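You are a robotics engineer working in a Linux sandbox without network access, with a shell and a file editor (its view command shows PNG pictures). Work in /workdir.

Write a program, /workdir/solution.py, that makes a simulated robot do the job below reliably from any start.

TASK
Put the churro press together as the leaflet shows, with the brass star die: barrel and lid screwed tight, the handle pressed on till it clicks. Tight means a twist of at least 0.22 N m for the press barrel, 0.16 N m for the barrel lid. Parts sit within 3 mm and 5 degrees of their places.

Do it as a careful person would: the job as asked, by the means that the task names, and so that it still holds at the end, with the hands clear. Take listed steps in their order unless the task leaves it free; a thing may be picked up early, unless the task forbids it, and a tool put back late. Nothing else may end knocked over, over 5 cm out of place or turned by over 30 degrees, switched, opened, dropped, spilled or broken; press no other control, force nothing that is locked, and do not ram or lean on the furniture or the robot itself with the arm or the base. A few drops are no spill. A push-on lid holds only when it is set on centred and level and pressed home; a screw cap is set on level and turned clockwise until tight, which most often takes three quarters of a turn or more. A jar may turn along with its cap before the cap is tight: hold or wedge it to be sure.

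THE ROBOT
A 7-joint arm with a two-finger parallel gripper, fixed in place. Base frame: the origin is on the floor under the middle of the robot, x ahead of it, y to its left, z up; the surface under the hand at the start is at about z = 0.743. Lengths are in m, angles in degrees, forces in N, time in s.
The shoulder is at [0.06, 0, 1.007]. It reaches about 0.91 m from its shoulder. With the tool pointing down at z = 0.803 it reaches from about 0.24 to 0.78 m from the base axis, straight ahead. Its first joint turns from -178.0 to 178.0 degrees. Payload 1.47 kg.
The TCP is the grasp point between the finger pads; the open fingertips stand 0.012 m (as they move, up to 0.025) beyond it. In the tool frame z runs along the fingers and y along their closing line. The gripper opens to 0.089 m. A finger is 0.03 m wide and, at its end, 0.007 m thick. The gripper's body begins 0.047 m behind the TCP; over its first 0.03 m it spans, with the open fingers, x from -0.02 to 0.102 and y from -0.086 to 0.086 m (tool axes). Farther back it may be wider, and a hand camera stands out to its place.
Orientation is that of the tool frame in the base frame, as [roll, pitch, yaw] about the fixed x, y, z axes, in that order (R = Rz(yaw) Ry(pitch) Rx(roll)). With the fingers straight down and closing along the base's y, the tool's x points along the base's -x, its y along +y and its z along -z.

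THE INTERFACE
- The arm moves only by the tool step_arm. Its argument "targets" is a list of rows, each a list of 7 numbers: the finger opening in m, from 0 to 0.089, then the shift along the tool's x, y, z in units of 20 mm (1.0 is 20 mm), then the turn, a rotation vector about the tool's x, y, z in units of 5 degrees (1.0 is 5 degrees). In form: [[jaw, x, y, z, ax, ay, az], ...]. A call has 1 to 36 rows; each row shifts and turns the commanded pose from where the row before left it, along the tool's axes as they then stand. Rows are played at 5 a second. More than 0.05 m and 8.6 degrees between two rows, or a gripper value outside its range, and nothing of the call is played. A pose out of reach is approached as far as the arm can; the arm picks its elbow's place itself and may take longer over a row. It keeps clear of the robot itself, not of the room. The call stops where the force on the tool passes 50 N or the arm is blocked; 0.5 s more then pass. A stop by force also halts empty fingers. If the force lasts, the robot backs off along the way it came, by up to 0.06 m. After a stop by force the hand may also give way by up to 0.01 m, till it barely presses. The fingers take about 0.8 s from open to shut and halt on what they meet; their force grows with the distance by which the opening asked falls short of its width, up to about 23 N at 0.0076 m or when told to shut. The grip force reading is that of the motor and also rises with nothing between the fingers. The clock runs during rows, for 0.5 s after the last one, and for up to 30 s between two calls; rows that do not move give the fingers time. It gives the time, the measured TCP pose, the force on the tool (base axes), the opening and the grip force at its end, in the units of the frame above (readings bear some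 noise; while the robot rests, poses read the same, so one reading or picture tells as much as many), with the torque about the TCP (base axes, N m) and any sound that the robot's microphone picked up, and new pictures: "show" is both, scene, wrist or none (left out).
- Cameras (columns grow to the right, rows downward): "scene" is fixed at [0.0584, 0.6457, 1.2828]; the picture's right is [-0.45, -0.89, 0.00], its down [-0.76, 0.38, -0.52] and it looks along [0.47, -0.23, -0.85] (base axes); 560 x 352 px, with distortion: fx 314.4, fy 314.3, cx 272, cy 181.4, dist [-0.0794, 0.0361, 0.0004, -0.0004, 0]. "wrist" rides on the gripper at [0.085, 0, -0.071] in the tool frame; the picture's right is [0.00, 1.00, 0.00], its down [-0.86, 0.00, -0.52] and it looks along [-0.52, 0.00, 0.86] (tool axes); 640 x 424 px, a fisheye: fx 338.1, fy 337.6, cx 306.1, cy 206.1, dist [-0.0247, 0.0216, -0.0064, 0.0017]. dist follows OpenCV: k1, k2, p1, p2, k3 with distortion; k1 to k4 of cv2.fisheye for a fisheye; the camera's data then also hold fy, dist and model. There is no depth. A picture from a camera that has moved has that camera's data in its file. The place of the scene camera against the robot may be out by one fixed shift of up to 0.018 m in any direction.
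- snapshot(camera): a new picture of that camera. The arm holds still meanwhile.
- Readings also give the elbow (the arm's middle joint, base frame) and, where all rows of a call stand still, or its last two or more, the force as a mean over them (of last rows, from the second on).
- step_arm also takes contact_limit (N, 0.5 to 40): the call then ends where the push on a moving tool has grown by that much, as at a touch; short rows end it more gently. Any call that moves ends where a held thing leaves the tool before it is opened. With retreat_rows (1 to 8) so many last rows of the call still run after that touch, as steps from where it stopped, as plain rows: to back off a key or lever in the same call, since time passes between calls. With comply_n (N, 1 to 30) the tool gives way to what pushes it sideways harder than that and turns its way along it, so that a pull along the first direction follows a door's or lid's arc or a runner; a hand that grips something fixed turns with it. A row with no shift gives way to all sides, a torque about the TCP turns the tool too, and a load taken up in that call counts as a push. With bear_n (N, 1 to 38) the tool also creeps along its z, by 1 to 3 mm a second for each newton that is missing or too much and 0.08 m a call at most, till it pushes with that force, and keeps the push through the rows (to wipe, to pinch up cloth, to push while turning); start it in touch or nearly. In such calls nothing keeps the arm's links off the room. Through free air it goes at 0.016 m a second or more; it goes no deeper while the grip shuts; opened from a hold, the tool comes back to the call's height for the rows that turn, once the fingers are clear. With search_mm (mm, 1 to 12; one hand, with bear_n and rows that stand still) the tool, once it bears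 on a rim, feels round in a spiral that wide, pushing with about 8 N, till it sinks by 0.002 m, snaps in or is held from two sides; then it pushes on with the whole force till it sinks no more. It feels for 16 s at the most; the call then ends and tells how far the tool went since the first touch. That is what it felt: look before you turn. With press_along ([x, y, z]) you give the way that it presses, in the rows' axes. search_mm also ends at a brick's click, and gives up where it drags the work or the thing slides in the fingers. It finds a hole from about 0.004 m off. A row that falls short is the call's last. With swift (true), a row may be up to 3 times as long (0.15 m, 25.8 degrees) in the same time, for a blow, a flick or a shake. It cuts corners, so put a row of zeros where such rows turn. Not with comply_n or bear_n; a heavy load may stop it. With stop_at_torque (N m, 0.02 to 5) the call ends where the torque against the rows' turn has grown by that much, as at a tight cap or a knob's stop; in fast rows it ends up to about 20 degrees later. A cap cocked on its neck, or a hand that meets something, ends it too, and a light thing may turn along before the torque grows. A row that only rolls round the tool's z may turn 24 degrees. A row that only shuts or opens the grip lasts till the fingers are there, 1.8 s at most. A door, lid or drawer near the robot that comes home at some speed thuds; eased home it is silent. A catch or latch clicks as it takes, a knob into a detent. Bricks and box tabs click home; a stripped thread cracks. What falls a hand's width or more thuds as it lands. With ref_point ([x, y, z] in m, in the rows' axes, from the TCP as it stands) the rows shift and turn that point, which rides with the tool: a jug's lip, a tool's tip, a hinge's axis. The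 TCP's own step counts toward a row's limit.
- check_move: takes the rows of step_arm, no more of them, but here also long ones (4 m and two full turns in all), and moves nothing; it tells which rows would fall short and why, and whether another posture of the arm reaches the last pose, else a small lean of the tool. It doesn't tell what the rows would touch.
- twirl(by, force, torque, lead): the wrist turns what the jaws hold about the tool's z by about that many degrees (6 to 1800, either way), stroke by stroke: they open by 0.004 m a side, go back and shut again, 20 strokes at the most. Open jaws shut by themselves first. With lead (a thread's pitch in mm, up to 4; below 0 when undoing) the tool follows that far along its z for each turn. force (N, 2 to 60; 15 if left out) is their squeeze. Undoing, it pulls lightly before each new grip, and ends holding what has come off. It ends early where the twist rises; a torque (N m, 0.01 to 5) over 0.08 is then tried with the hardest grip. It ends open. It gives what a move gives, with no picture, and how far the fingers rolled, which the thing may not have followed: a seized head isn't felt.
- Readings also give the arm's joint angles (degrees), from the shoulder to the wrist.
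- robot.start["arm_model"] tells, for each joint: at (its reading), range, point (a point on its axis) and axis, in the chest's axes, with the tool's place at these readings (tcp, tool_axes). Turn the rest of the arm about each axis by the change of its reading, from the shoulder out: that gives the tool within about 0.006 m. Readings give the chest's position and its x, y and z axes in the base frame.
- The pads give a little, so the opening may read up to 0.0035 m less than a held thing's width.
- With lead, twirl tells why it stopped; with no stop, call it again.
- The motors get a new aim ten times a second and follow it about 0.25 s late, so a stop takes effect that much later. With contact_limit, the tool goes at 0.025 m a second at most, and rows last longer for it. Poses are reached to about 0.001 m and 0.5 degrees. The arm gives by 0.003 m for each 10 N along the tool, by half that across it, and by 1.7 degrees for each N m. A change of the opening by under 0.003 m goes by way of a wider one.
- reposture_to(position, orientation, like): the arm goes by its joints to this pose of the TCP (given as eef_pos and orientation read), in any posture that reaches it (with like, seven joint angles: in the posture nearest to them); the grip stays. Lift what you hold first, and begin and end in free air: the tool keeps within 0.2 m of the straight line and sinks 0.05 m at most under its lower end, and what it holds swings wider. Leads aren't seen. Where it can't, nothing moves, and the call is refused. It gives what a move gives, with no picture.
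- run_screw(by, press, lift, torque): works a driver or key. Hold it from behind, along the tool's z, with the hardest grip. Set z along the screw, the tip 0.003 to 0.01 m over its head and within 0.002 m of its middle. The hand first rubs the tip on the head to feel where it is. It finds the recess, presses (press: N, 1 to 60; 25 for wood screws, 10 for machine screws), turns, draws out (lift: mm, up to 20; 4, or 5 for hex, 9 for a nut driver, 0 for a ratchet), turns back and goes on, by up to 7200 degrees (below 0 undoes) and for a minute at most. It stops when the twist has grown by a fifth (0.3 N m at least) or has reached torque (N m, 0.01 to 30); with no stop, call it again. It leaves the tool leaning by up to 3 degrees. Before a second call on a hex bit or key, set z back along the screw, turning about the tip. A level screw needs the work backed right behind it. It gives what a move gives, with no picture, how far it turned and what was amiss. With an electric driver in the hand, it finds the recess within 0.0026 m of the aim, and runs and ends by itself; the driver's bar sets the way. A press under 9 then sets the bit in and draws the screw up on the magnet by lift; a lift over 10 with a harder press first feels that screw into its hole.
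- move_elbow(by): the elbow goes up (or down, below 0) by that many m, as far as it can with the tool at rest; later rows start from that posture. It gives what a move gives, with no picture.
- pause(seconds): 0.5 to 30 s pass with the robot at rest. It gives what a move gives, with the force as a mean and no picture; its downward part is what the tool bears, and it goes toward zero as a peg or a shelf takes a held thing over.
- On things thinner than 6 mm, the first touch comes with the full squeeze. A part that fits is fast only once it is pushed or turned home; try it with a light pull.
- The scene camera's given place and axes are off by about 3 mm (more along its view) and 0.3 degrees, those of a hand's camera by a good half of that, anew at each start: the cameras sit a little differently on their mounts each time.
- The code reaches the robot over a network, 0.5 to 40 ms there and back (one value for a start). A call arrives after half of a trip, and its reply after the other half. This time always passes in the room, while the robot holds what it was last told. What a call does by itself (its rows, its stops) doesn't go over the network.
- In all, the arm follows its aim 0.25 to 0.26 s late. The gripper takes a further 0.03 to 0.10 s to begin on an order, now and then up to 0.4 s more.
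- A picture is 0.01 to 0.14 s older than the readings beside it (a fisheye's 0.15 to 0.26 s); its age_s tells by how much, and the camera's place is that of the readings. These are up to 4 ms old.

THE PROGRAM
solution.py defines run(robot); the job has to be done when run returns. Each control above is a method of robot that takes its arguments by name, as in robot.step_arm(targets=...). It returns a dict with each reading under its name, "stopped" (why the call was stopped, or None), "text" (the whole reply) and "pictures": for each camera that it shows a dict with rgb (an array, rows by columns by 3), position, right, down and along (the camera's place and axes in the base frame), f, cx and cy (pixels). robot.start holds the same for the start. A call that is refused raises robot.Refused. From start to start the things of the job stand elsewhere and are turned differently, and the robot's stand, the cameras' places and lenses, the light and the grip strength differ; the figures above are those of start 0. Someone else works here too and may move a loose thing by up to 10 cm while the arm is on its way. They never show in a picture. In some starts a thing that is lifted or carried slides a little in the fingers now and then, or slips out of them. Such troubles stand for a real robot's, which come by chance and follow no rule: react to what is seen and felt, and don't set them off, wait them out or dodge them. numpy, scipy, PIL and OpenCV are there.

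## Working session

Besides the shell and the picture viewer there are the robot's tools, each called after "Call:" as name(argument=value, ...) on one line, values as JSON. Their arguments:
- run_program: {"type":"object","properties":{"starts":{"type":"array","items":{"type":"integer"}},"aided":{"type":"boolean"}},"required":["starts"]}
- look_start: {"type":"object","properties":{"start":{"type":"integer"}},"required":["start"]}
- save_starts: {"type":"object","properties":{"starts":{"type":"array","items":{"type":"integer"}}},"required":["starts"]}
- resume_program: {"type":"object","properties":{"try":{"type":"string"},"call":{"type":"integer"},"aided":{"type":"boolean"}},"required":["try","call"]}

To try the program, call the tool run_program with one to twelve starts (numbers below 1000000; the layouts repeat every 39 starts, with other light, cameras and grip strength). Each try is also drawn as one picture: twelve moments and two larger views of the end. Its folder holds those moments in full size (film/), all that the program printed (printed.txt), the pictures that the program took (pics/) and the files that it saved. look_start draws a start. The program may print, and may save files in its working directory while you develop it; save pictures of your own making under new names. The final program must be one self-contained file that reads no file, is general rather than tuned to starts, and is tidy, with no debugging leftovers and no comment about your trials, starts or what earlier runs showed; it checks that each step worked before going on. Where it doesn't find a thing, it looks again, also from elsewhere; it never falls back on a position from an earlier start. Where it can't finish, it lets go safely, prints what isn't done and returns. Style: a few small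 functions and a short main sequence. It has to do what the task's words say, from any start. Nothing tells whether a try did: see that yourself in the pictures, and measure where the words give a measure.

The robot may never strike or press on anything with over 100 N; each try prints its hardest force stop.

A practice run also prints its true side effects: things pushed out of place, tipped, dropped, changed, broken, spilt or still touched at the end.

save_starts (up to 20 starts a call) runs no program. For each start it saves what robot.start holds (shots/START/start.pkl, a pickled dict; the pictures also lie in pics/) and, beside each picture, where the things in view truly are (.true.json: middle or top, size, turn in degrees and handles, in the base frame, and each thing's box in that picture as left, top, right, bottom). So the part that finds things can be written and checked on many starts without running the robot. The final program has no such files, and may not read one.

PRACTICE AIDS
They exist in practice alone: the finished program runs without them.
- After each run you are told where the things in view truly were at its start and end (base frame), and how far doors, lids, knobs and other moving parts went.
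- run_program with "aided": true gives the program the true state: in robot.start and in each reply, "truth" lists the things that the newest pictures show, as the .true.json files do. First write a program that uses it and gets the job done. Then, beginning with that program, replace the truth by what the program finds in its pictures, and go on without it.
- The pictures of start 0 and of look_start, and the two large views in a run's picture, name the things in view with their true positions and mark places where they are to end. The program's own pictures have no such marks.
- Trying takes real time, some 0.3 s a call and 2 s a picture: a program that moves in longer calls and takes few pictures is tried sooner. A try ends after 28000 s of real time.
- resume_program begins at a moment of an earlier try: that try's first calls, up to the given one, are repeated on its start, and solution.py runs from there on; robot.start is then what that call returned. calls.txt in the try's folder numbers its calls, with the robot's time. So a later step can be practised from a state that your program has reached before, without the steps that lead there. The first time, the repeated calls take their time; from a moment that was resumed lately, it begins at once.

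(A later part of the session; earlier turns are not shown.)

```bash
cd /workdir && cat src/b_arm* src/c_view* src/d_survey*
```

```text
# ---------------------------------------------------------------- the arm

class Arm:
    """Moves the hand to poses in the base frame and keeps the newest readings."""

    def __init__(self, robot):
        self.robot, self.jaw, self.gain, self.sounds = robot, OPEN, np.ones(3), []
        self.calibrated = False
        self.read(robot.start)
        self.mount = self.pose.inverse() @ camera_pose(robot.start['pictures']['wrist'])

    def read(self, reply):
        R = Rotation.from_euler('xyz', reply['orientation'], degrees=True).as_matrix()
        self.pose = Pose(np.array(reply['eef_pos'], float), R)
        self.width, self.joints = reply['width'], reply['joint angles']
        self.torque, self.stopped = np.array(reply['ft_torque']), reply['stopped']
        note(None, setattr(self, 'force', np.array(reply['wrist_force'])))
        self.sounds += [str(reply['heard'])] if reply.get('heard') else []
        return not self.stopped

    @property
    def holding(self):
        return self.jaw == 0 and self.width > 0.004

    def path(self, goals, step=0.04, twist=8.0):
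        """Poses through the goals; the hand turns the way that keeps its last joint in range."""
        def between(count):
            t = np.arange(count + 1) / count
            along = unit(first.axis + np.outer(t, goal.axis - first.axis))
            return Pose(first.p + np.outer(t, goal.p - first.p), hand_axes(first_yaw + t * (yaw - first_yaw), along))

        poses, first = [], self.pose
        free_yaw = heading(first.p - SHOULDER) - self.joints[6]
        yaw = free_yaw + wrap(hand_yaw(first.R) - free_yaw)
        for goal, step in zip(goals, np.broadcast_to(step, len(goals))):
            first_yaw, free_yaw = yaw, heading(goal.p - SHOULDER) - posture(goal)[2]
            yaw += wrap(hand_yaw(goal.R) - yaw)
            if abs(yaw - free_yaw) > 180 and abs(yaw - first_yaw) > 20:
                yaw = free_yaw + wrap(yaw - free_yaw)
            rough = between(10).R
            angle = 10.5 * turn_between(rough[:-1], rough[1:]).max()
            poses += list(between(int(max(np.linalg.norm(goal.p - first.p) / step, angle / twist)) + 1)[1:])
            first = goal
        return poses

    def rows(self, goals, step, twist):
        poses = stack([self.pose, *self.path(goals, step, twist)])
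        steps = poses[:-1].inverse() @ poses[1:]
        spins = Rotation.from_matrix(steps.R).as_rotvec(degrees=True)
        return np.column_stack([np.full(len(spins), self.jaw), steps.p / 0.02, spins / 5]).tolist()

    def can_follow(self, goals):
        return not self.robot.check_move(targets=self.rows(goals, 0.15, 24)[:36])['stopped']

    def move(self, *goals, step=0.04, twist=8.0, **options):
        """True if the hand got to the last goal without a stop."""
        rows = self.rows(goals, step, twist)
        rows += [[self.jaw] + [0.0] * 6] * (len(rows) > 3 and not options)
        return all(self.read(self.robot.step_arm(targets=rows[first:first + 36], **options))
                   for first in range(0, len(rows), 36))

    def go(self, *goals, **options):
        if not self.move(*goals, **options) or np.linalg.norm(goals[-1].p - self.pose.p) > 0.015:
            raise Trouble(f'a move fell short: {self.stopped}')

    def lift_elbow(self):
        if abs(np.prod(np.sin(np.radians(self.joints[1:3])))) > 0.35:
            self.read(self.robot.move_elbow(by=0.3))

    def unwind(self):
        """Brings the elbow back over the arm if it has swung far aside; the hand has to be high and clear."""
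        if abs(self.joints[2]) > 60:
            bearing = heading(self.pose.p - SHOULDER)
            self.read(self.robot.reposture_to(
                position=[*(SHOULDER + 0.35 * level(bearing))[:2], 1.15], orientation=[180.0, 0.0, float(bearing)],
                like=[float(bearing), -15.0, 0.0, 100.0, 0.0, 95.0, 0.0]))

    def settle(self, goal, point=(0, 0, 0)):
        """Moves to a near goal and trims away what the joints' friction leaves at a point of the tool."""
        self.go(goal, step=0.02, twist=5)
        for _ in range(7):
            error = goal.p - self.pose.p + (goal.R - self.pose.R) @ point
            spin = Rotation.from_matrix(goal.R @ self.pose.R.T).as_rotvec(degrees=True)
            if np.linalg.norm(error * [1, 1, 0.6]) < 0.0003 and np.linalg.norm(spin) < 0.5:
                break
            R = turn(0.6 * spin * (np.linalg.norm(spin) > 0.3)) @ self.pose.R
            self.go(Pose(self.pose.p + 0.6 * error - (R - self.pose.R) @ point, R))

    def feel(self, by, limit=4.0, step=0.003):
        """Moves slowly until the hand meets something; True if it did."""
        return not self.move(self.pose.shifted(by), step=step, contact_limit=limit)

    def still(self, count=1, **options):
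        return self.read(self.robot.step_arm(targets=[[self.jaw] + [0.0] * 6] * count, **options))

    def twist(self, count=4):
        """The mean torque about the vertical over so many readings."""
        total = 0.0
        for _ in range(count):
            self.still()
            total += self.torque[2] / count
        return total

    def grip(self, width):
        self.jaw = float(min(width, OPEN))
        self.still()

    def twirl(self, **how):
        self.read(self.robot.twirl(**how))
        self.jaw = float(min(self.width, OPEN))

    def look(self):
        self.still()
        picture = self.robot.snapshot(camera='wrist')['pictures']['wrist']
        return View(picture, self.pose, self.mount, self.width, self.gain)


# ---------------------------------------------------------------- pictures

def camera_pose(picture):
    axes = np.array([picture['right'], picture['down'], picture['along']], float).T
    return Pose(np.array(picture['position'], float), Rotation.from_matrix(axes).as_matrix())


def project(picture, points):
    """Pixels of points given in the camera's frame."""
    x, y, z = np.moveaxis(points, -1, 0)
    k, off_axis = picture['dist'], np.hypot(x, y) + 1e-12
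    if picture['model'] == 'fisheye':
        t = np.arctan2(off_axis, z)
        scale = t * np.polyval([k[3], k[2], k[1], k[0], 1], np.minimum(t * t, 1.7)) / off_axis
    else:
        z = np.maximum(z, 1e-3)
        scale = np.polyval([k[1], k[0], 1], np.minimum(off_axis / z, 1.5) ** 2) / z
    return np.stack([picture['f'] * x * scale + picture['cx'], picture['fy'] * y * scale + picture['cy']], -1)


def sample(image, pixels):
    pixels = pixels.astype(np.float32)
    return cv2.remap(image, pixels[..., 0], pixels[..., 1], cv2.INTER_LINEAR)


def has_colour(rgb, colour):
    r, g, b = np.moveaxis(rgb + 6, -1, 0)
    values = np.log(r / g), np.log(g / b), rgb.mean(-1)
    return np.all([(low < v) & (v < high) for v, (low, high) in zip(values, colour)], 0)


class View:
    """A picture of the hand's camera, with the hand's pose at that moment."""

    def __init__(self, picture, hand, mount, width, gain):
        self.picture, self.hand, self.mount = picture, hand, mount
        self.rgb = cv2.GaussianBlur((picture['rgb'] * gain).astype(np.float32), (0, 0), 0.7)
        dx, dy = (cv2.Sobel(self.rgb, -1, *order, scale=1 / 8) for order in ((1, 0), (0, 1)))
        dim = (self.rgb.mean(-1) + 40) / 140
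        self.tensor = np.dstack([(dx * dx).sum(-1), (dx * dy).sum(-1), (dy * dy).sum(-1)]) / dim[..., None]
        self.free = np.zeros(dim.shape, np.float32)
        self.free[3:-48, 3:-3] = 1
        self.free[self.covered(fingers(width), hand, 4)] = 0

    @property
    def camera(self):
        return self.hand @ self.mount

    def pixels(self, points):
        return project(self.picture, self.camera.local(points))

    def covered(self, solids, pose, border):
        """The pixels that the solids cover, with a border of so many more."""
        mask = np.zeros(self.rgb.shape[:2], np.uint8)
        for solid in solids:
            hull = cv2.convexHull(self.pixels(pose.carry(wire([solid], 0.006))).round().astype(np.int32))
            cv2.fillConvexPoly(mask, hull, 1)
            cv2.polylines(mask, [hull], True, 1, 2 * border)
        return mask > 0

    def without(self, part, pose):
        """The same view with a part blanked out."""
        view = copy(self)
        view.free = self.free * ~self.covered(part.solids, pose, 3)
        return view

    def edge_strength(self, pixels, normals):
        """Contrast across the normals; none where the picture changes along them or the hand is in the way."""
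        xx, xy, yy = np.moveaxis(sample(self.tensor, pixels), -1, 0)
        across = xx * normals[..., 0] ** 2 + 2 * xy * normals[..., 0] * normals[..., 1] + yy * normals[..., 1] ** 2
        return np.sqrt(np.maximum(across - 3 * (xx + yy - across), 0)) * (sample(self.free, pixels) > 0.9)


def colour_share(views, part, poses):
    """For each pose: the share of the part's spots that show its colour."""
    hits = seen = 0
    for view in views:
        pixels = view.pixels(poses.carry(part.spots).reshape(-1, len(part.spots), 3))
        free = sample(view.free, pixels) > 0.9
        hits, seen = hits + (free & has_colour(sample(view.rgb, pixels), part.colour)).sum(1), seen + free.sum(1)
    return hits / np.maximum(seen, 3)


def colour_fit(views, part, pose):
    """How well the part's colour shows on it and ends at its outline."""
    share = colour_share(views, part, pose)[0]
    if part.colour in (GREY, STEEL, WHITE):
        return max(share, 0.5 * (abs(pose.axis[2]) < 0.7))      # on its side, steel mirrors the mat
    around = [v.rgb[v.covered(part.solids, pose, 7) & ~v.covered(part.solids, pose, 3) & (v.free > 0)] for v in views]
    return share * (1 - has_colour(np.vstack(around + [MAT_RGB]), part.colour).mean())


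def edge_matches(view, solids, pose, spread, axes, others):
    """For the body's outline in a view: how each point moves across its edge with the body's pose
    and with the camera's mount, and the offsets and weights of the picture's edges near it."""
    eye = view.camera.p
    middle = pose.p + pose.axis * np.mean([solid.centre[2] for solid in solids])
    gap = max(0.0025, np.linalg.norm(eye - middle) / 70)
    points, tangents = outline(solids, pose.local(eye), gap, lambda rays: nearest(others, pose.carry(rays)))
    points, tangents = pose.carry(points), tangents @ pose.R.T
    pixels = view.pixels(points)
    free = sample(view.free, pixels[None])[0] > 0.9 if len(points) else []
    if np.sum(free) < 5:
        return np.zeros((0, 12)), np.zeros((0, 6)), np.zeros((0, 6))
    points, tangents, pixels = points[free], tangents[free], pixels[free]
    normals = unit(view.pixels(points + 1e-5 * tangents) - pixels)[:, ::-1] * [1, -1]
    slope = np.stack([((view.pixels(points + d) - pixels) * normals).sum(-1) for d in 1e-5 * np.eye(3)], -1) / 1e-5
    by_body = [slope @ axes, np.radians(np.cross(points - middle, slope)) @ axes]
    by_mount = [-slope @ view.hand.R, -np.radians(np.cross(points - eye, slope)) @ view.hand.R]
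    jacobian = np.hstack(by_body + by_mount)
    span = np.clip(2.5 * np.linalg.norm(jacobian * spread, axis=1).max(), 4, 45)
    steps = np.arange(-span, span, 0.5)
    strength = view.edge_strength(pixels[:, None] + steps[:, None] * normals[:, None], normals[:, None])
    before, peak, after = strength[:, :-2], strength[:, 1:-1], strength[:, 2:]
    weight = np.where((peak > before) & (peak >= after) & (before * after > 0), peak ** 2 / (peak ** 2 + 5 ** 2), 0)
    offset = steps[1:-1] + 0.25 * (before - after) / np.minimum(before - 2 * peak + after, -1e-6)
    best = np.argsort(-weight, 1)[:, :6]
    return jacobian, np.take_along_axis(offset, best, 1), np.take_along_axis(weight, best, 1)


def edge_fits(views, part, pose, others=()):
    """For each point of the part's outline in the views: how well it lies on an edge."""
    found = [edge_matches(view, part.solids, pose, np.zeros(12), np.eye(3), others) for view in views]
    _, offsets, weights = (np.vstack(v) for v in zip(*found))
    return (weights * np.exp(-0.5 * (offsets / 0.7) ** 2)).max(1)


def agreement(views, part, pose, others=()):
    """The share of the part's outline that lies on edges."""
    fits = edge_fits(views, part, pose, others)
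    return fits.mean() if len(fits) >= 12 else 0.0


def align(jacobian, offsets, weights, prior, spread, tries):
    """The change that lays most outline points on edges, sought from several first guesses."""
    change = np.random.default_rng(0).normal(size=(tries, 12)) * spread * (np.arange(tries) > 0)[:, None]
    stiffness = np.diag(1 / np.maximum(prior[1], 1e-7) ** 2)
    for blur in (4, 3, 2, 2, 1.4, 1.4, 1, 1, 0.7, 0.7) if tries > 1 else (1, 0.7, 0.7, 0.7):
        miss = offsets - (change @ jacobian.T)[..., None]
        fit = weights * np.exp(-0.5 * (miss / blur) ** 2)
        pick = fit.argmax(-1)[..., None]
        fit, miss = np.take_along_axis(fit, pick, -1)[..., 0], np.take_along_axis(miss, pick, -1)[..., 0]
        weighted = (fit[..., None] * jacobian).transpose(0, 2, 1) / (2 * blur) ** 2
        pull = weighted @ miss[..., None] - stiffness @ (prior[0] + change)[..., None]
        change = change + np.linalg.solve(weighted @ jacobian + stiffness, pull)[..., 0]
    score = fit.sum(1) - 2 * ((prior[0] + change) ** 2 @ np.diag(stiffness))
    return change[score.argmax()], fit[score.argmax()].mean()


def fit_pose(views, solids, pose, spread, others=(), mount_spread=(0,) * 6, tries=48, axes=np.eye(3)):
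    """Fits a body's outline to the views. spread: how far its place (m) and turn (degrees) may be off
    along each of the axes; others: things that may hide it. With mount_spread the camera's mount is
    corrected too. Gives the pose and the share of the outline that lies on edges."""
    spread, moved, quality = np.array([*spread, *mount_spread], float), np.zeros(12), 0.0
    for scale, count in ((1, tries), (0.3, tries // 4), (0.05, 1)):
        found = [edge_matches(view, solids, pose, scale * spread, axes, others) for view in views]
        jacobian, offsets, weights = (np.vstack(v) for v in zip(*found))
        if len(jacobian) < 12:
            return pose, 0.0
        change, quality = align(jacobian, offsets, weights, (moved, spread), scale * spread, max(count, 1))
        moved += change
        arm = pose.axis * np.mean([solid.centre[2] for solid in solids])
        spin = turn(axes @ change[3:6])
        pose = Pose(pose.p + arm + axes @ change[:3] - spin @ arm, spin @ pose.R)
        mount = views[0].mount
        mount.p, mount.R = mount.p + change[6:9], turn(change[9:]) @ mount.R
    return pose, quality


# ---------------------------------------------------------------- finding things

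MAT_HALF = 0.168, 0.26


def score(found):
    return found[1]


def grid(half, cell):
    x, y = (np.arange(-round(h / cell), round(h / cell) + 1) * cell for h in half)
    return np.dstack([*np.meshgrid(x, y), np.zeros((len(y), len(x)))])


def largest_patch(mask):
    labels, _ = ndimage.label(ndimage.binary_opening(mask, iterations=2))
    return labels == 1 + np.argmax(np.bincount(labels.ravel(), minlength=2)[1:])


def find_mat(pictures):
    """The mat's pose (x away from the robot) and the gains that give it its usual colour, or None."""
    points = grid((0.9, 1.0), 0.005) + TABLE * UP
    colours = np.array([sample(p['rgb'], project(p, camera_pose(p).local(points))) for p in pictures], float)
    r, g, b = np.moveaxis(colours, -1, 0)
    green = (g > 1.12 * r) & (g > 1.05 * b) & (g > 30)
    mat = largest_patch(green.any(0))
    if mat.sum() < 2000:
        return None
    (x, y), size, angle = cv2.minAreaRect(points[mat][:, :2].astype(np.float32))
    centre, yaw = np.array([x, y, TABLE]), angle + 90.0 * (size[0] > size[1])
    yaw += 180 * (level(yaw) @ (centre - SHOULDER) < 0)
    return Pose(centre, turn(yaw * UP)), MAT_RGB / np.median(colours[green & mat], 0)


class Survey:
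    """Several views from above, laid over each other in level layers over the mat.
    Given the views of an earlier time, it heeds only what has changed since."""
    CELL, STEP, HALF = 0.002, 0.004, (0.28, 0.40)

    def __init__(self, views, mat, earlier=()):
        self.views, self.mat, self.layers = views, mat, {}
        self.earlier = Survey(earlier, mat) if earlier else None
        self.points = grid(self.HALF, self.CELL)

    def off_mat(self, by):
        return (np.abs(self.points[..., :2]) > np.add(MAT_HALF, by)).any(-1)

    def flatten(self, view, z, *images):
        """Images of a view, laid on the level plane z over the mat."""
        coarse = view.pixels(self.mat.carry(self.points[::10, ::10] + z * UP))
        rows, columns = np.indices(self.points.shape[:2]) / 10
        pixels = sample(coarse.astype(np.float32), np.dstack([columns, rows]))
        return [sample(image, pixels) for image in images]

    def edges(self, index):
        """Edge directions (as doubled angles) on which the views agree in one layer."""
        if index not in self.layers:
            total = count = 0
            for view in self.views:
                rgb, free = self.flatten(view, index * self.STEP, view.rgb, view.free)
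                dx, dy = (cv2.Sobel(rgb, -1, *order, scale=1 / 8) for order in ((1, 0), (0, 1)))
                xx, xy, yy = (cv2.transform(v, np.ones((1, 3))) for v in (dx * dx, dx * dy, dy * dy))
                total, count = total + free * (xx - yy + 2j * xy) / (xx + yy + 8 ** 2), count + free
            known = self.earlier.edges(index) if self.earlier else 0
            self.layers[index] = (total / np.maximum(count, 2) - known).astype(np.complex64)
        return self.layers[index]

    def match(self, part, rest):
        """How well the part, lying as rest, fits the edges at each place on the mat."""
        points, tangents = outline(part.solids, rest.local(100 * UP), 0.006)
        points, tangents = rest.carry(points), tangents @ rest.R.T
        total = np.zeros(self.points.shape[:2], np.float32)
        for point, tangent in zip(points, tangents):
            layer = self.edges(round(point[2] / self.STEP))
            agree = (layer * np.complex64(-(tangent[0] - 1j * tangent[1]) ** 2)).real
            total += np.roll(agree, -np.round(point[1::-1] / self.CELL).astype(int), (0, 1))
        return total / len(points)

    def candidates(self, part, ways):
        """Poses for the part, the best by edges and colour first."""
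        found = []
        for way in ways:
            span = part.period if abs(way.axis[2]) > 0.99 else 360
            for yaw in np.arange(0, span or 1, 12):
                rest = Pose(way.p, turn(yaw * UP) @ way.R)
                match = self.match(part, rest)
                peaks = np.flatnonzero(match == cv2.dilate(match, np.ones((9, 9))))
                peaks = peaks[np.argsort(-match.flat[peaks])[:25]]
                poses = self.mat @ rest.shifted(self.points.reshape(-1, 3)[peaks])
                shares = colour_share(self.views, part, poses) + bool(self.earlier)
                found += [(Pose(p, poses.R), s) for p, s in zip(poses.p, match.flat[peaks] * shares)]
        return [pose for pose, _ in sorted(found, key=score, reverse=True)]

    def refine(self, part, guess, others):
        """The part's pose near a guess and how well it fits; not at all if it would lie within another thing."""
        spin = 5 if part.period or abs(guess.axis[2]) < 0.9 else 0
        pose, quality = fit_pose(self.views, part.solids, guess, (0.002, 0.002, 0.0015, 5, 5, spin), tries=24)
        colour = colour_fit(self.views, part, pose)
        if self.earlier and quality:
            quality -= edge_fits(self.earlier.views, part, pose).sum() / len(edge_fits(self.views, part, pose))
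            colour = (1 + colour) / 2
        return pose, quality * colour * (np.mean(nearest(others, pose.carry(wire(part.solids, 0.01))) < -0.001) < 0.1)

    def find(self, part, ways, others=()):
        """The part's likeliest pose, if it lies in one of these ways, and how well it fits."""
        tried, best = [], (None, 0.0)
        for guess in self.candidates(part, ways)[:30]:
            if len(tried) < 5 and best[1] < 0.45 and all(np.linalg.norm(guess.p - p) > 0.008 for p in tried):
                tried.append(guess.p)
                best = max(best, self.refine(part, guess, others), key=score)
        return best

    def find_fallen(self, part, others):
        """The same for a part that may lie any way up, on the mat or on the stand's plate."""
        return max((self.find(part, [way, way.shifted(PLATE_TOP * UP)], others) for way in part.rests + part.falls),
                   key=score)

    def find_stand(self):
        """The same for the stand: first its red plate, then the way it faces."""
        red, green = (sum(self.flatten(view, PLATE_TOP, has_colour(view.rgb, colour) * view.free)[0]
                          for view in self.views) for colour in (RED, GREEN))
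        plate = largest_patch((red > 1.5) & (green < 0.5) & ~self.off_mat(0.04))
        if plate.sum() < 1000:
            return None, 0.0
        (x, y), _, angle = cv2.minAreaRect(self.points[plate][:, :2].astype(np.float32))
        guesses = [self.mat @ Pose([x, y, 0] - R @ PLATE.centre * [1, 1, 0], R)
                   for R in turn(np.outer(angle + np.arange(0, 360, 90), UP))]
        return max((fit_pose(self.views, STAND.solids, guess, (0.004, 0.004, 0, 0, 0, 4)) for guess in guesses),
                   key=score)

    def clutter(self, things):
        """Distances from whatever else lies low on the table, in layers over the mat."""
        floor, taken = [], []
        for view in self.views:
            known = np.any([view.covered(part.solids, pose, 3) for part, pose in things], 0)
            green, grey = has_colour(view.rgb, GREEN), has_colour(view.rgb, GREY)
            floor.append(np.dstack([green, grey, ~known]).astype(np.float32) * view.free[..., None])
        for index in range(1, 10):
            seen = np.array([self.flatten(v, index * self.STEP, f)[0] > 0.5 for v, f in zip(self.views, floor)])
            bare = seen[..., 0] | seen[..., 1] & self.off_mat(-0.01)
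            filled = ((seen[..., 2] & ~bare).sum(0) >= 2) & ~bare.any(0)
            taken.append(ndimage.binary_opening(filled, np.ones((2, 2))))
        taken = np.logical_and.accumulate(taken[:1] + taken)
        return ndimage.distance_transform_edt(~taken, (self.STEP, self.CELL, self.CELL))
```

```bash
cd /workdir && cat src/e_plan*
```

```text
# ---------------------------------------------------------------- planning

SLACK = 0.006           # gap between each open finger and the part
DISH_DROP = 0.078       # how far in front of the neck the dish is set down
YAWS = np.arange(0, 360, 10.0)
TILTS = [(0, 0.0), (15, 6.0), (90, 25.0), (100, 30.0)]      # at which a part may be put down, with their costs


def hold(part, yaws, pitch=0.0, shift=0.0, depth=1.0, roll=0.0):
    """Hand poses in the part's frame: turned by yaws, pitched about the closing line, slid along the pads."""
    R = turn(np.multiply.outer(yaws, UP)) @ turn([roll, 0, 0]) @ turn([0, pitch, 0]) @ np.diag([1.0, -1.0, -1.0])
    return Pose(part.grip * UP + R @ [shift, 0, depth * part.depth - fingertip(part.width)], R)


def holds(part, pitches, rolls=(0,)):
    """Ways to hold the part that keep the rest of it clear of the hand, with their costs, the plainest first."""
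    ways = product(pitches, (0, -0.008, 0.008), (1, 0.6), rolls)
    points = wire(part.solids, 0.004)
    hand = fingers(part.width + 0.002, SLACK)[:6] + [Solid((-0.036, -0.056, -0.2), (0.112, 0.056, -0.044))]
    found = [(0.12 * min(abs(pitch), 70) + 300 * abs(shift) + 6 * (1 - depth),
              hold(part, part.yaws, pitch, shift, depth, roll)) for pitch, shift, depth, roll in ways]
    return sorted((way for way in found if distance(hand, way[1][0].local(points)).min() > 0), key=lambda f: f[0])


def ways_up(hand):
    """Shifts, for each metre of rise, by which to leave a pose: straight up, back along leaning fingers,
    or, where the arm does not reach over it, slanting to either side."""
    ways = [UP] + [hand.axis / hand.axis[2]] * int(-0.97 < hand.axis[2] < -0.3)
    if stretch(hand.shifted(0.12 * UP)) > 0.01:
        ways += list(UP + 0.7 * level(heading(hand.p - SHOULDER) + np.array([-105, 105])))
    return ways


class Bench:
    """What is known of the table: where the things are, and how near the hand comes to them."""

    def __init__(self):
        self.mat = self.stand = self.clutter = None
        self.loose, self.fitted, self.barred, self.dropped = {}, [], [], set()
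        self.backgrounds = {}   # for each part: views of the table with that part blanked out
        self.held = None        # the part in the fingers and the hand's pose in its frame
        self.drawn = False      # the stand has been drawn nearer
        self.pressed = False    # the handle has been pressed home
        self.entry = 0.0        # the dish is slid in from this far aside of the stand's front

    def seat(self, part, height=None):
        return self.stand.shifted((part.seat if height is None else height) * UP)

    def press(self):
        return [(STAND, self.stand)] + [(part, self.seat(part)) for part in self.fitted]

    def things(self, but=None):
        return [thing for thing in self.press() + list(self.loose.items()) if thing[0] is not but]

    def todo(self):
        return [part for part in PARTS if part not in self.fitted]

    def lose(self, part):
        self.loose.pop(part, None)
        self.dropped.add(part)

    def at_press(self, pose):
        return np.linalg.norm((pose.p - self.stand.p)[:2]) < 0.04

    def offset(self, part):
        """Where a part is from its place in the press, in the stand's axes; far off unless it is upright."""
        if part not in self.loose or angle_between(self.loose[part].axis, UP) > 4:
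            return np.ones(3)
        return self.seat(part).local(self.loose[part].p)

    def seated(self, part):
        x, y, z = self.offset(part)
        if np.hypot(x, y) > (0.0021 if part is DISH else 0.003) or not -0.003 < z < 0.0018:
            return False
        return part is not HANDLE or (self.pressed and abs(self.loose[part].R[:, 0] @ self.stand.R[:, 1]) < 0.05)

    def landed(self, part):
        """True if the part is on the press, ready to be screwed, pressed or slid home."""
        x, y, z = self.offset(part)
        if part is DISH:
            return abs(x) < 0.012 - y and np.hypot(x, y) < DISH_DROP + 0.012 and abs(z) < 0.003
        highest = part.mouth if part is HANDLE else part.landing
        return np.hypot(x, y) < 0.003 and -0.003 < z < highest - part.seat + 0.0018

    def shortfall(self, points, margins, but):
        """For each row of points: by how many mm they come too near to things; going into them counts more."""
        local = self.mat.local(points)
        x, z = local[..., 0], local[..., 2]
        leaflet = np.maximum((MAT_HALF[0] + 0.025 - x) * 0.81 + z * 0.59, z - 0.265)
        cells = np.round([z / Survey.STEP, *((local[..., k] + Survey.HALF[k]) / Survey.CELL for k in (1, 0))])
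        inside = [np.clip(c, 0, n - 1).astype(int) for c, n in zip(cells, self.clutter.shape)]
        clutter = self.clutter[tuple(inside)] + np.maximum(cells[0] - inside[0], 0) * Survey.STEP
        total = 0
        for weight, gap, margin in ((1, nearest(self.things(but), points), margins), (0.5, leaflet, margins),
                                    (1, clutter, margins), (1, z + 0.0005, margins - 0.004)):
            short = sum(rate * (limit - gap).clip(0)
                        for rate, limit in ((1, margin), (3, np.minimum(margin, 0.001)), (15, -0.0015)))
            total = total + 1000 * weight * (short.max(-1) + 5 * short.mean(-1))
        return total

    def crowding(self, hands, width, but=None, slack=SLACK, load=(), spare=0.0):
        """Cost of each hand pose by nearness to things and a cramped wrist. load: points carried; spare: more room."""
        links = fingers(width, slack)
        groups = [(wire(links[:2], 0.011), 0.004), (wire(links[2:], 0.02), 0.007), (wire(HAND_BODY, 0.03), 0.012),
                  (np.reshape(load, (-1, 3)), 0.008)]
        wrists, forearms, _ = posture(hands)
        arms = [(wrists - along * forearms)[:, None] + np.vstack([ring(0.045, -0.03, 5), -0.06 * UP])
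                for along in (0, 0.08, 0.16)]
        points = np.hstack([hands.carry(np.vstack([g[0] for g in groups])), *arms])
        margins = np.concatenate([np.full(len(points), margin) for points, margin in groups] + [[0.025] * 18])
        return self.shortfall(points, margins + np.reshape(spare, (-1, 1)), but) + 0.4 * cramp(hands)

    def cost(self, hands, *sizes, **options):
        """The crowding of poses to stop in; infinite out of reach, and higher where a try has failed."""
        costs, good = np.full(len(hands.p), np.inf), reachable(hands)
        if good.any():
            costs[good] = self.crowding(hands[good], *sizes, **options)
        for bad in self.barred:
            alike = (np.abs(hands.R[..., 1] @ bad.R[:, 1]) > 0.93) & (hands.axis @ bad.axis > 0.97)
            costs += 25 * (alike & (np.linalg.norm(hands.p - bad.p, axis=1) < 0.05))
        return costs

    def spot(self, part):
        """Where the part is set down."""
        ahead = self.stand.R @ level(self.entry - 90) * DISH_DROP * (part is DISH)
        return self.seat(part, part.landing).shifted(ahead)

    def placings(self, part, grip, width):
        """Poses for the part on that spot, and their costs with this grip."""
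        poses = self.spot(part) @ Pose(np.zeros((len(part.yaws), 3)), turn(np.outer(part.yaws, UP)))
        return poses, sum(self.cost((poses @ grip).shifted(rise * UP), width, part)
                          for rise in (part.give, part.mouth - part.landing + 0.008))

    def free_spots(self, part):
        """The best few free patches of the mat for the part, with their costs."""
        spots = self.mat.carry(grid(np.subtract(MAT_HALF, 0.05), 0.02).reshape(-1, 3))
        costs = self.shortfall(spots[:, None] + np.vstack([ring(0.03, 0.04), ring(0.03, 0.02), ring(0.015, 0.02, 6)]),
                               0.02, part)
        costs += 100 * (0.2 - np.linalg.norm(spots - self.stand.p, axis=1)).clip(0)
        costs += 30 * np.abs(np.linalg.norm((spots - SHOULDER)[:, :2], axis=1) - 0.44)
        best = []
        for index in np.argsort(costs):
            if len(best) < 6 and all(np.linalg.norm(spots[index] - spots[other]) > 0.05 for other in best):
                best.append(index)
        return spots[best], costs[best] - costs.min()

    def standings(self, part, grip, width, patches):
        """Poses that stand the part on a patch, or lay it on its side for another grip, and their costs."""
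        hinge = np.array([0.0, 1.0, 0.0]) if part.period else grip.R[:, 1]
        tilts = [(tilt, cost) for tilt, cost in TILTS if tilt % 90 == 0 or not part.period]
        ways = [(spot, turn(yaw * UP) @ turn(side * tilt * hinge), spot_cost + cost)
                for (spot, spot_cost), (tilt, cost), yaw in product(zip(*patches), tilts, YAWS[::3])
                for side in ((1, -1) if tilt else (1,))]
        spots, R, costs = (np.array(v) for v in zip(*ways))
        points = wire(part.solids, 0.014)
        poses = Pose(spots - R[..., 2] * part.height / 2, R)
        poses = poses.shifted((TABLE - poses.carry(points)[..., 2].min(1, keepdims=True)) * UP)
        costs += 10 * np.sum(poses.axis * level(heading(spots - SHOULDER)), -1).clip(0)
        return poses, costs + self.leaning_cost((poses @ grip).shifted(0.002 * UP), width, part)

    def leaning_cost(self, hands, width, but):
        """The cost of poses that work on the mat, where the hand cannot lean far."""
        leans = angle_between(hands.axis, -UP)
        costs = np.full(len(leans), np.inf)
        costs[leans < 70] = 0.03 * leans[leans < 70] + self.cost(hands[leans < 70], width, but)
        return costs

    def plan_place(self, part, grip, hand):
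        poses, costs = self.placings(part, grip, part.width)
        if costs.min() > 60:
            raise Trouble(f'the {part.name} cannot be put on as it is held')
        return poses[np.argmin(costs + 0.05 * angle_between((poses @ grip).R[..., 0], hand.R[:, 0]))]

    def best_grip(self, part, width, ways, ends, hand):
        """Of the ways to hold it, the grip (hand in the part's frame) that best suits picking and putting down."""
        best, best_cost = None, np.inf
        for cost, grips in ways:
            if cost >= best_cost:
                break
            hands = self.loose[part] @ grips
            cost = cost + self.leaning_cost(hands, width, part)
            if cost.min() >= best_cost:
                continue
            cost += ends(part, grips[0], width)[1].min() + 0.004 * angle_between(hands.R[..., 0], hand.R[:, 0])
            for clear in (backed(hands, 0.035), hands.shifted(0.02 * UP)):
                cost[cost < best_cost] += 0.5 * self.cost(clear[cost < best_cost], width, part)
            if cost.min() < best_cost:
                best, best_cost = grips[cost.argmin()], cost.min()
        return best, best_cost

    def plan_grasp(self, part, hand):
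        """A grip, the part's width there, and whether that takes it to the press or only stands it up."""
        grip, cost = self.best_grip(part, part.width, holds(part, np.arange(-67.5, 68, 7.5)), self.placings, hand)
        plan = grip, part.width, True
        note('plan', part, round(cost, 1), grip and round(float(angle_between(grip.axis, -UP))))
        if cost > 30:
            width, height = part.regrip or (part.width, part.grip)
            ways = holds(replace(part, width=width, grip=height, depth=min(part.depth, 0.007)),
                         np.arange(-180, 180, 7.5), (0, 90) if part.period else (0,))
            standings = partial(self.standings, patches=self.free_spots(part))
            other, detour = self.best_grip(part, width, ways, standings, hand)
            note('rescue', part, round(detour, 1), other and round(float(angle_between(other.axis, -UP))))
            if detour + 15 < cost:
                plan = other, width, False
        if plan[0] is None:
            raise Trouble(f'the {part.name} is out of reach')
        return plan

    def plan_push(self, start, bound=np.inf):
        """The cost of pushing the dish from start to its place with the shut hand, and the hand before and after."""
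        tips, way = wire(fingers(0.0)[:2], 0.004), unit((self.stand.p - start) * [1, 1, 0])
        sides, yaws = map(np.ravel, np.meshgrid(np.arange(-90, 91, 15), np.arange(0, 360, 15)))
        best = bound, None, None
        for lean in range(20, 63, 6):
            along = level(heading(way) + sides) * np.sin(np.radians(lean)) - UP * np.cos(np.radians(lean))
            R = hand_axes(heading(way) + yaws, along)
            points = Pose(np.zeros(3), R).carry(tips)
            low = points[..., 2].min(1)
            lead = np.where(points[..., 2] < low[:, None] + 0.012, points @ way, -1)
            weights = np.exp((lead - lead.max(1, keepdims=True)) / 0.0005)
            weights /= weights.sum(1, keepdims=True)
            touch = (points * weights[..., None]).sum(1)
            breadth = np.sqrt((((points - touch[:, None]) @ np.cross(UP, way)) ** 2 * weights).sum(1))
            touch[:, 2] = low
            ends = Pose(self.seat(DISH).p - DISH.width / 2 * way + 0.003 * UP - touch, R)
            starts = ends.shifted((start - self.stand.p) * [1, 1, 0] - 0.006 * way)
            cost = 0.15 * lean + 0.01 * np.abs(sides) + 1000 * (0.004 - breadth).clip(0)
            for hands in (ends, starts):
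                cost[cost < best[0]] += self.cost(hands[cost < best[0]], 0.0, DISH, 0.0)
            if cost.min() < best[0]:
                best = cost.min(), starts[cost.argmin()], ends[cost.argmin()]
        return best

    def plan_entry(self):
        """Chooses the side from which the dish is slid in, as near the front as the arm can manage."""
        best, best_cost = 0.0, np.inf
        for self.entry in (0.0, 20.0, -20.0, 38.0, -38.0):
            detour = 0.2 * abs(self.entry)
            if detour + 6 < best_cost:
                cost, start, _ = self.plan_push(self.spot(DISH).p, best_cost - detour)
                best, best_cost = (self.entry, cost + detour) if start else (best, best_cost)
        note('entry', best, best_cost)
        self.entry = best

    def load(self):
        """The part in the fingers and its outline in the tool frame."""
        part, grip = self.held or (None, None)
        return part, grip.inverse().carry(wire(part.solids, 0.014)) if part else ()

    def plan_route(self, arm, goal):
        """Poses that lead to the goal over or round whatever stands between, or None."""
        (part, load), ends, span = self.load(), (arm.pose, goal), (goal.p - arm.pose.p) * [1, 1, 0]
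        lowest = max(arm.pose.p[2], goal.p[2], (TABLE + 0.18) * (not part and np.linalg.norm(span) > 0.1))
        ways = product(np.arange(0, 0.31, 0.03), (0, 0.1, -0.1, 0.18, -0.18), *map(ways_up, ends))
        allowed = self.crowding(stack(ends), arm.width, part, 0.0, load)
        best, best_cost = None, np.inf
        for rise, detour, *up in sorted(ways, key=lambda way: way[0] + abs(way[1])):
            if 60 * (rise + abs(detour)) >= best_cost:
                break
            via = [end.shifted((lowest + rise - end.p[2]) * way) for end, way in zip(ends, up)]
            if detour:
                via.insert(1, Pose((via[0].p + via[1].p) / 2 + span / 4 + detour * unit(np.cross(UP, span)), goal.R))
            route = [*map(within_reach, via), goal]
            hands = stack(arm.path(route, 0.02, 12))
            far = np.array([np.linalg.norm(hands.p - end.p, axis=1) for end in ends])
            costs = self.crowding(hands, arm.width, part, 0.0, load, np.minimum(far.min(0) / 4, 0.015))
            worst = (costs - (allowed[:, None] * (far < 0.06)).max(0)).max()
            if worst < 18 and worst + 60 * (rise + abs(detour)) < best_cost:
                best, best_cost = route, worst + 60 * (rise + abs(detour))
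        note('route', best_cost) if best_cost > 20 else None
        return best

    def plan_hover(self, hand):
        """A pose over the one that sets the held part down, from which to see both it and the press."""
        (part, load), rises = self.load(), np.array([0.03, 0.018, 0.008])
        hands = hand.shifted(np.outer(part.mouth - part.landing + rises, UP))
        hands = Pose(hands.p, np.array([hand.R] * 3))
        return hands[np.argmin(self.cost(hands, part.width, part, 0.0, load) - 200 * rises)]

    def plan_rest(self, arm):
        """A pose of the hand that puts the held part down on the mat."""
        part, grip = self.held
        poses, costs = self.standings(part, grip, arm.width, self.free_spots(part))
        costs += 10 * np.linalg.norm(poses.p - arm.pose.p, axis=1)
        note('rest', part, costs.min(), poses[costs.argmin()])
        return (poses @ grip)[np.argmin(costs + 0.01 * angle_between((poses @ grip).R[..., 0], arm.pose.R[:, 0]))]

    def plan_look(self, arm, target, views):
        """A free pose of the open hand that shows a point well, from another side than the views do."""
        leans = [-UP] + [unit(level(way) * slope - UP) for slope in (0.35, 0.7) for way in np.arange(0, 360, 45.0)]
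        R = np.vstack([hand_axes(YAWS[::3], np.tile(lean, (12, 1))) for lean in leans])
        best, best_cost = arm.pose, np.inf
        for aside, back in ((0, 0.07), (0, 0.11), (0.05, 0.11), (0.05, 0.16), (0.08, 0.24)):
            hands = Pose(target + R @ [aside, 0, -back], R)
            sights = unit((hands @ arm.mount).p - target)
            cost = 60 * back + 0.05 * angle_between(hands.axis, -UP) + 0.15 * abs(angle_between(sights, UP) - 35)
            cost += 0.01 * turn_between(arm.pose.R, R)
            for view in views:
                cost += 0.25 * (55 - angle_between(sights, unit(view.camera.p - target))).clip(0)
            rays = target + sights[:, None] * np.linspace(0.04, 0.2, 17)[:, None]
            cost += 3 * (nearest(self.things(), rays) < 0.004).sum(1)
            for some in np.array_split(np.argsort(cost), 8):
                if cost[some[0]] < best_cost:
                    total = cost[some] + self.cost(hands[some], OPEN, slack=0.0, spare=0.015)
                    if total.min() < best_cost:
                        best, best_cost = hands[some[total.argmin()]], total.min()
        return best

    def plan_shift(self):
        """A pose close by for the stand, if work on it would be at the arm's limit where it is, or None."""
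        def strain(stands):
            neck = stands.p - SHOULDER
            aside = np.abs(wrap(heading(-stands.R[..., 1]) - heading(neck)))
            limit = np.interp(aside, [0, 40, 90], [0.58, 0.62, 0.665])
            return 1000 * (np.hypot(neck[..., 0], neck[..., 1]) - limit).clip(0)

        if strain(self.stand) < 3:
            return None
        ways = heading(SHOULDER - self.stand.p) + np.arange(-60, 61, 12)
        ways, lengths, turns = map(np.ravel, np.meshgrid(ways, np.arange(0.008, 0.041, 0.008), [0, -10, 10, -20, 20]))
        middles = self.stand.carry(PLATE.centre[None] * [1, 1, 0]) + level(ways) * lengths[:, None]
        R = turn(np.outer(turns, UP)) @ self.stand.R
        stands = Pose(middles - R @ (PLATE.centre * [1, 1, 0]), R)
        rim = wire([PLATE], 0.008)
        costs = 2 * self.shortfall(stands.carry(rim[rim[:, 2] > 0.005]), 0.005, STAND)
        return stands[np.argmin(costs + strain(stands) + 50 * lengths + 0.15 * np.abs(turns))]
```

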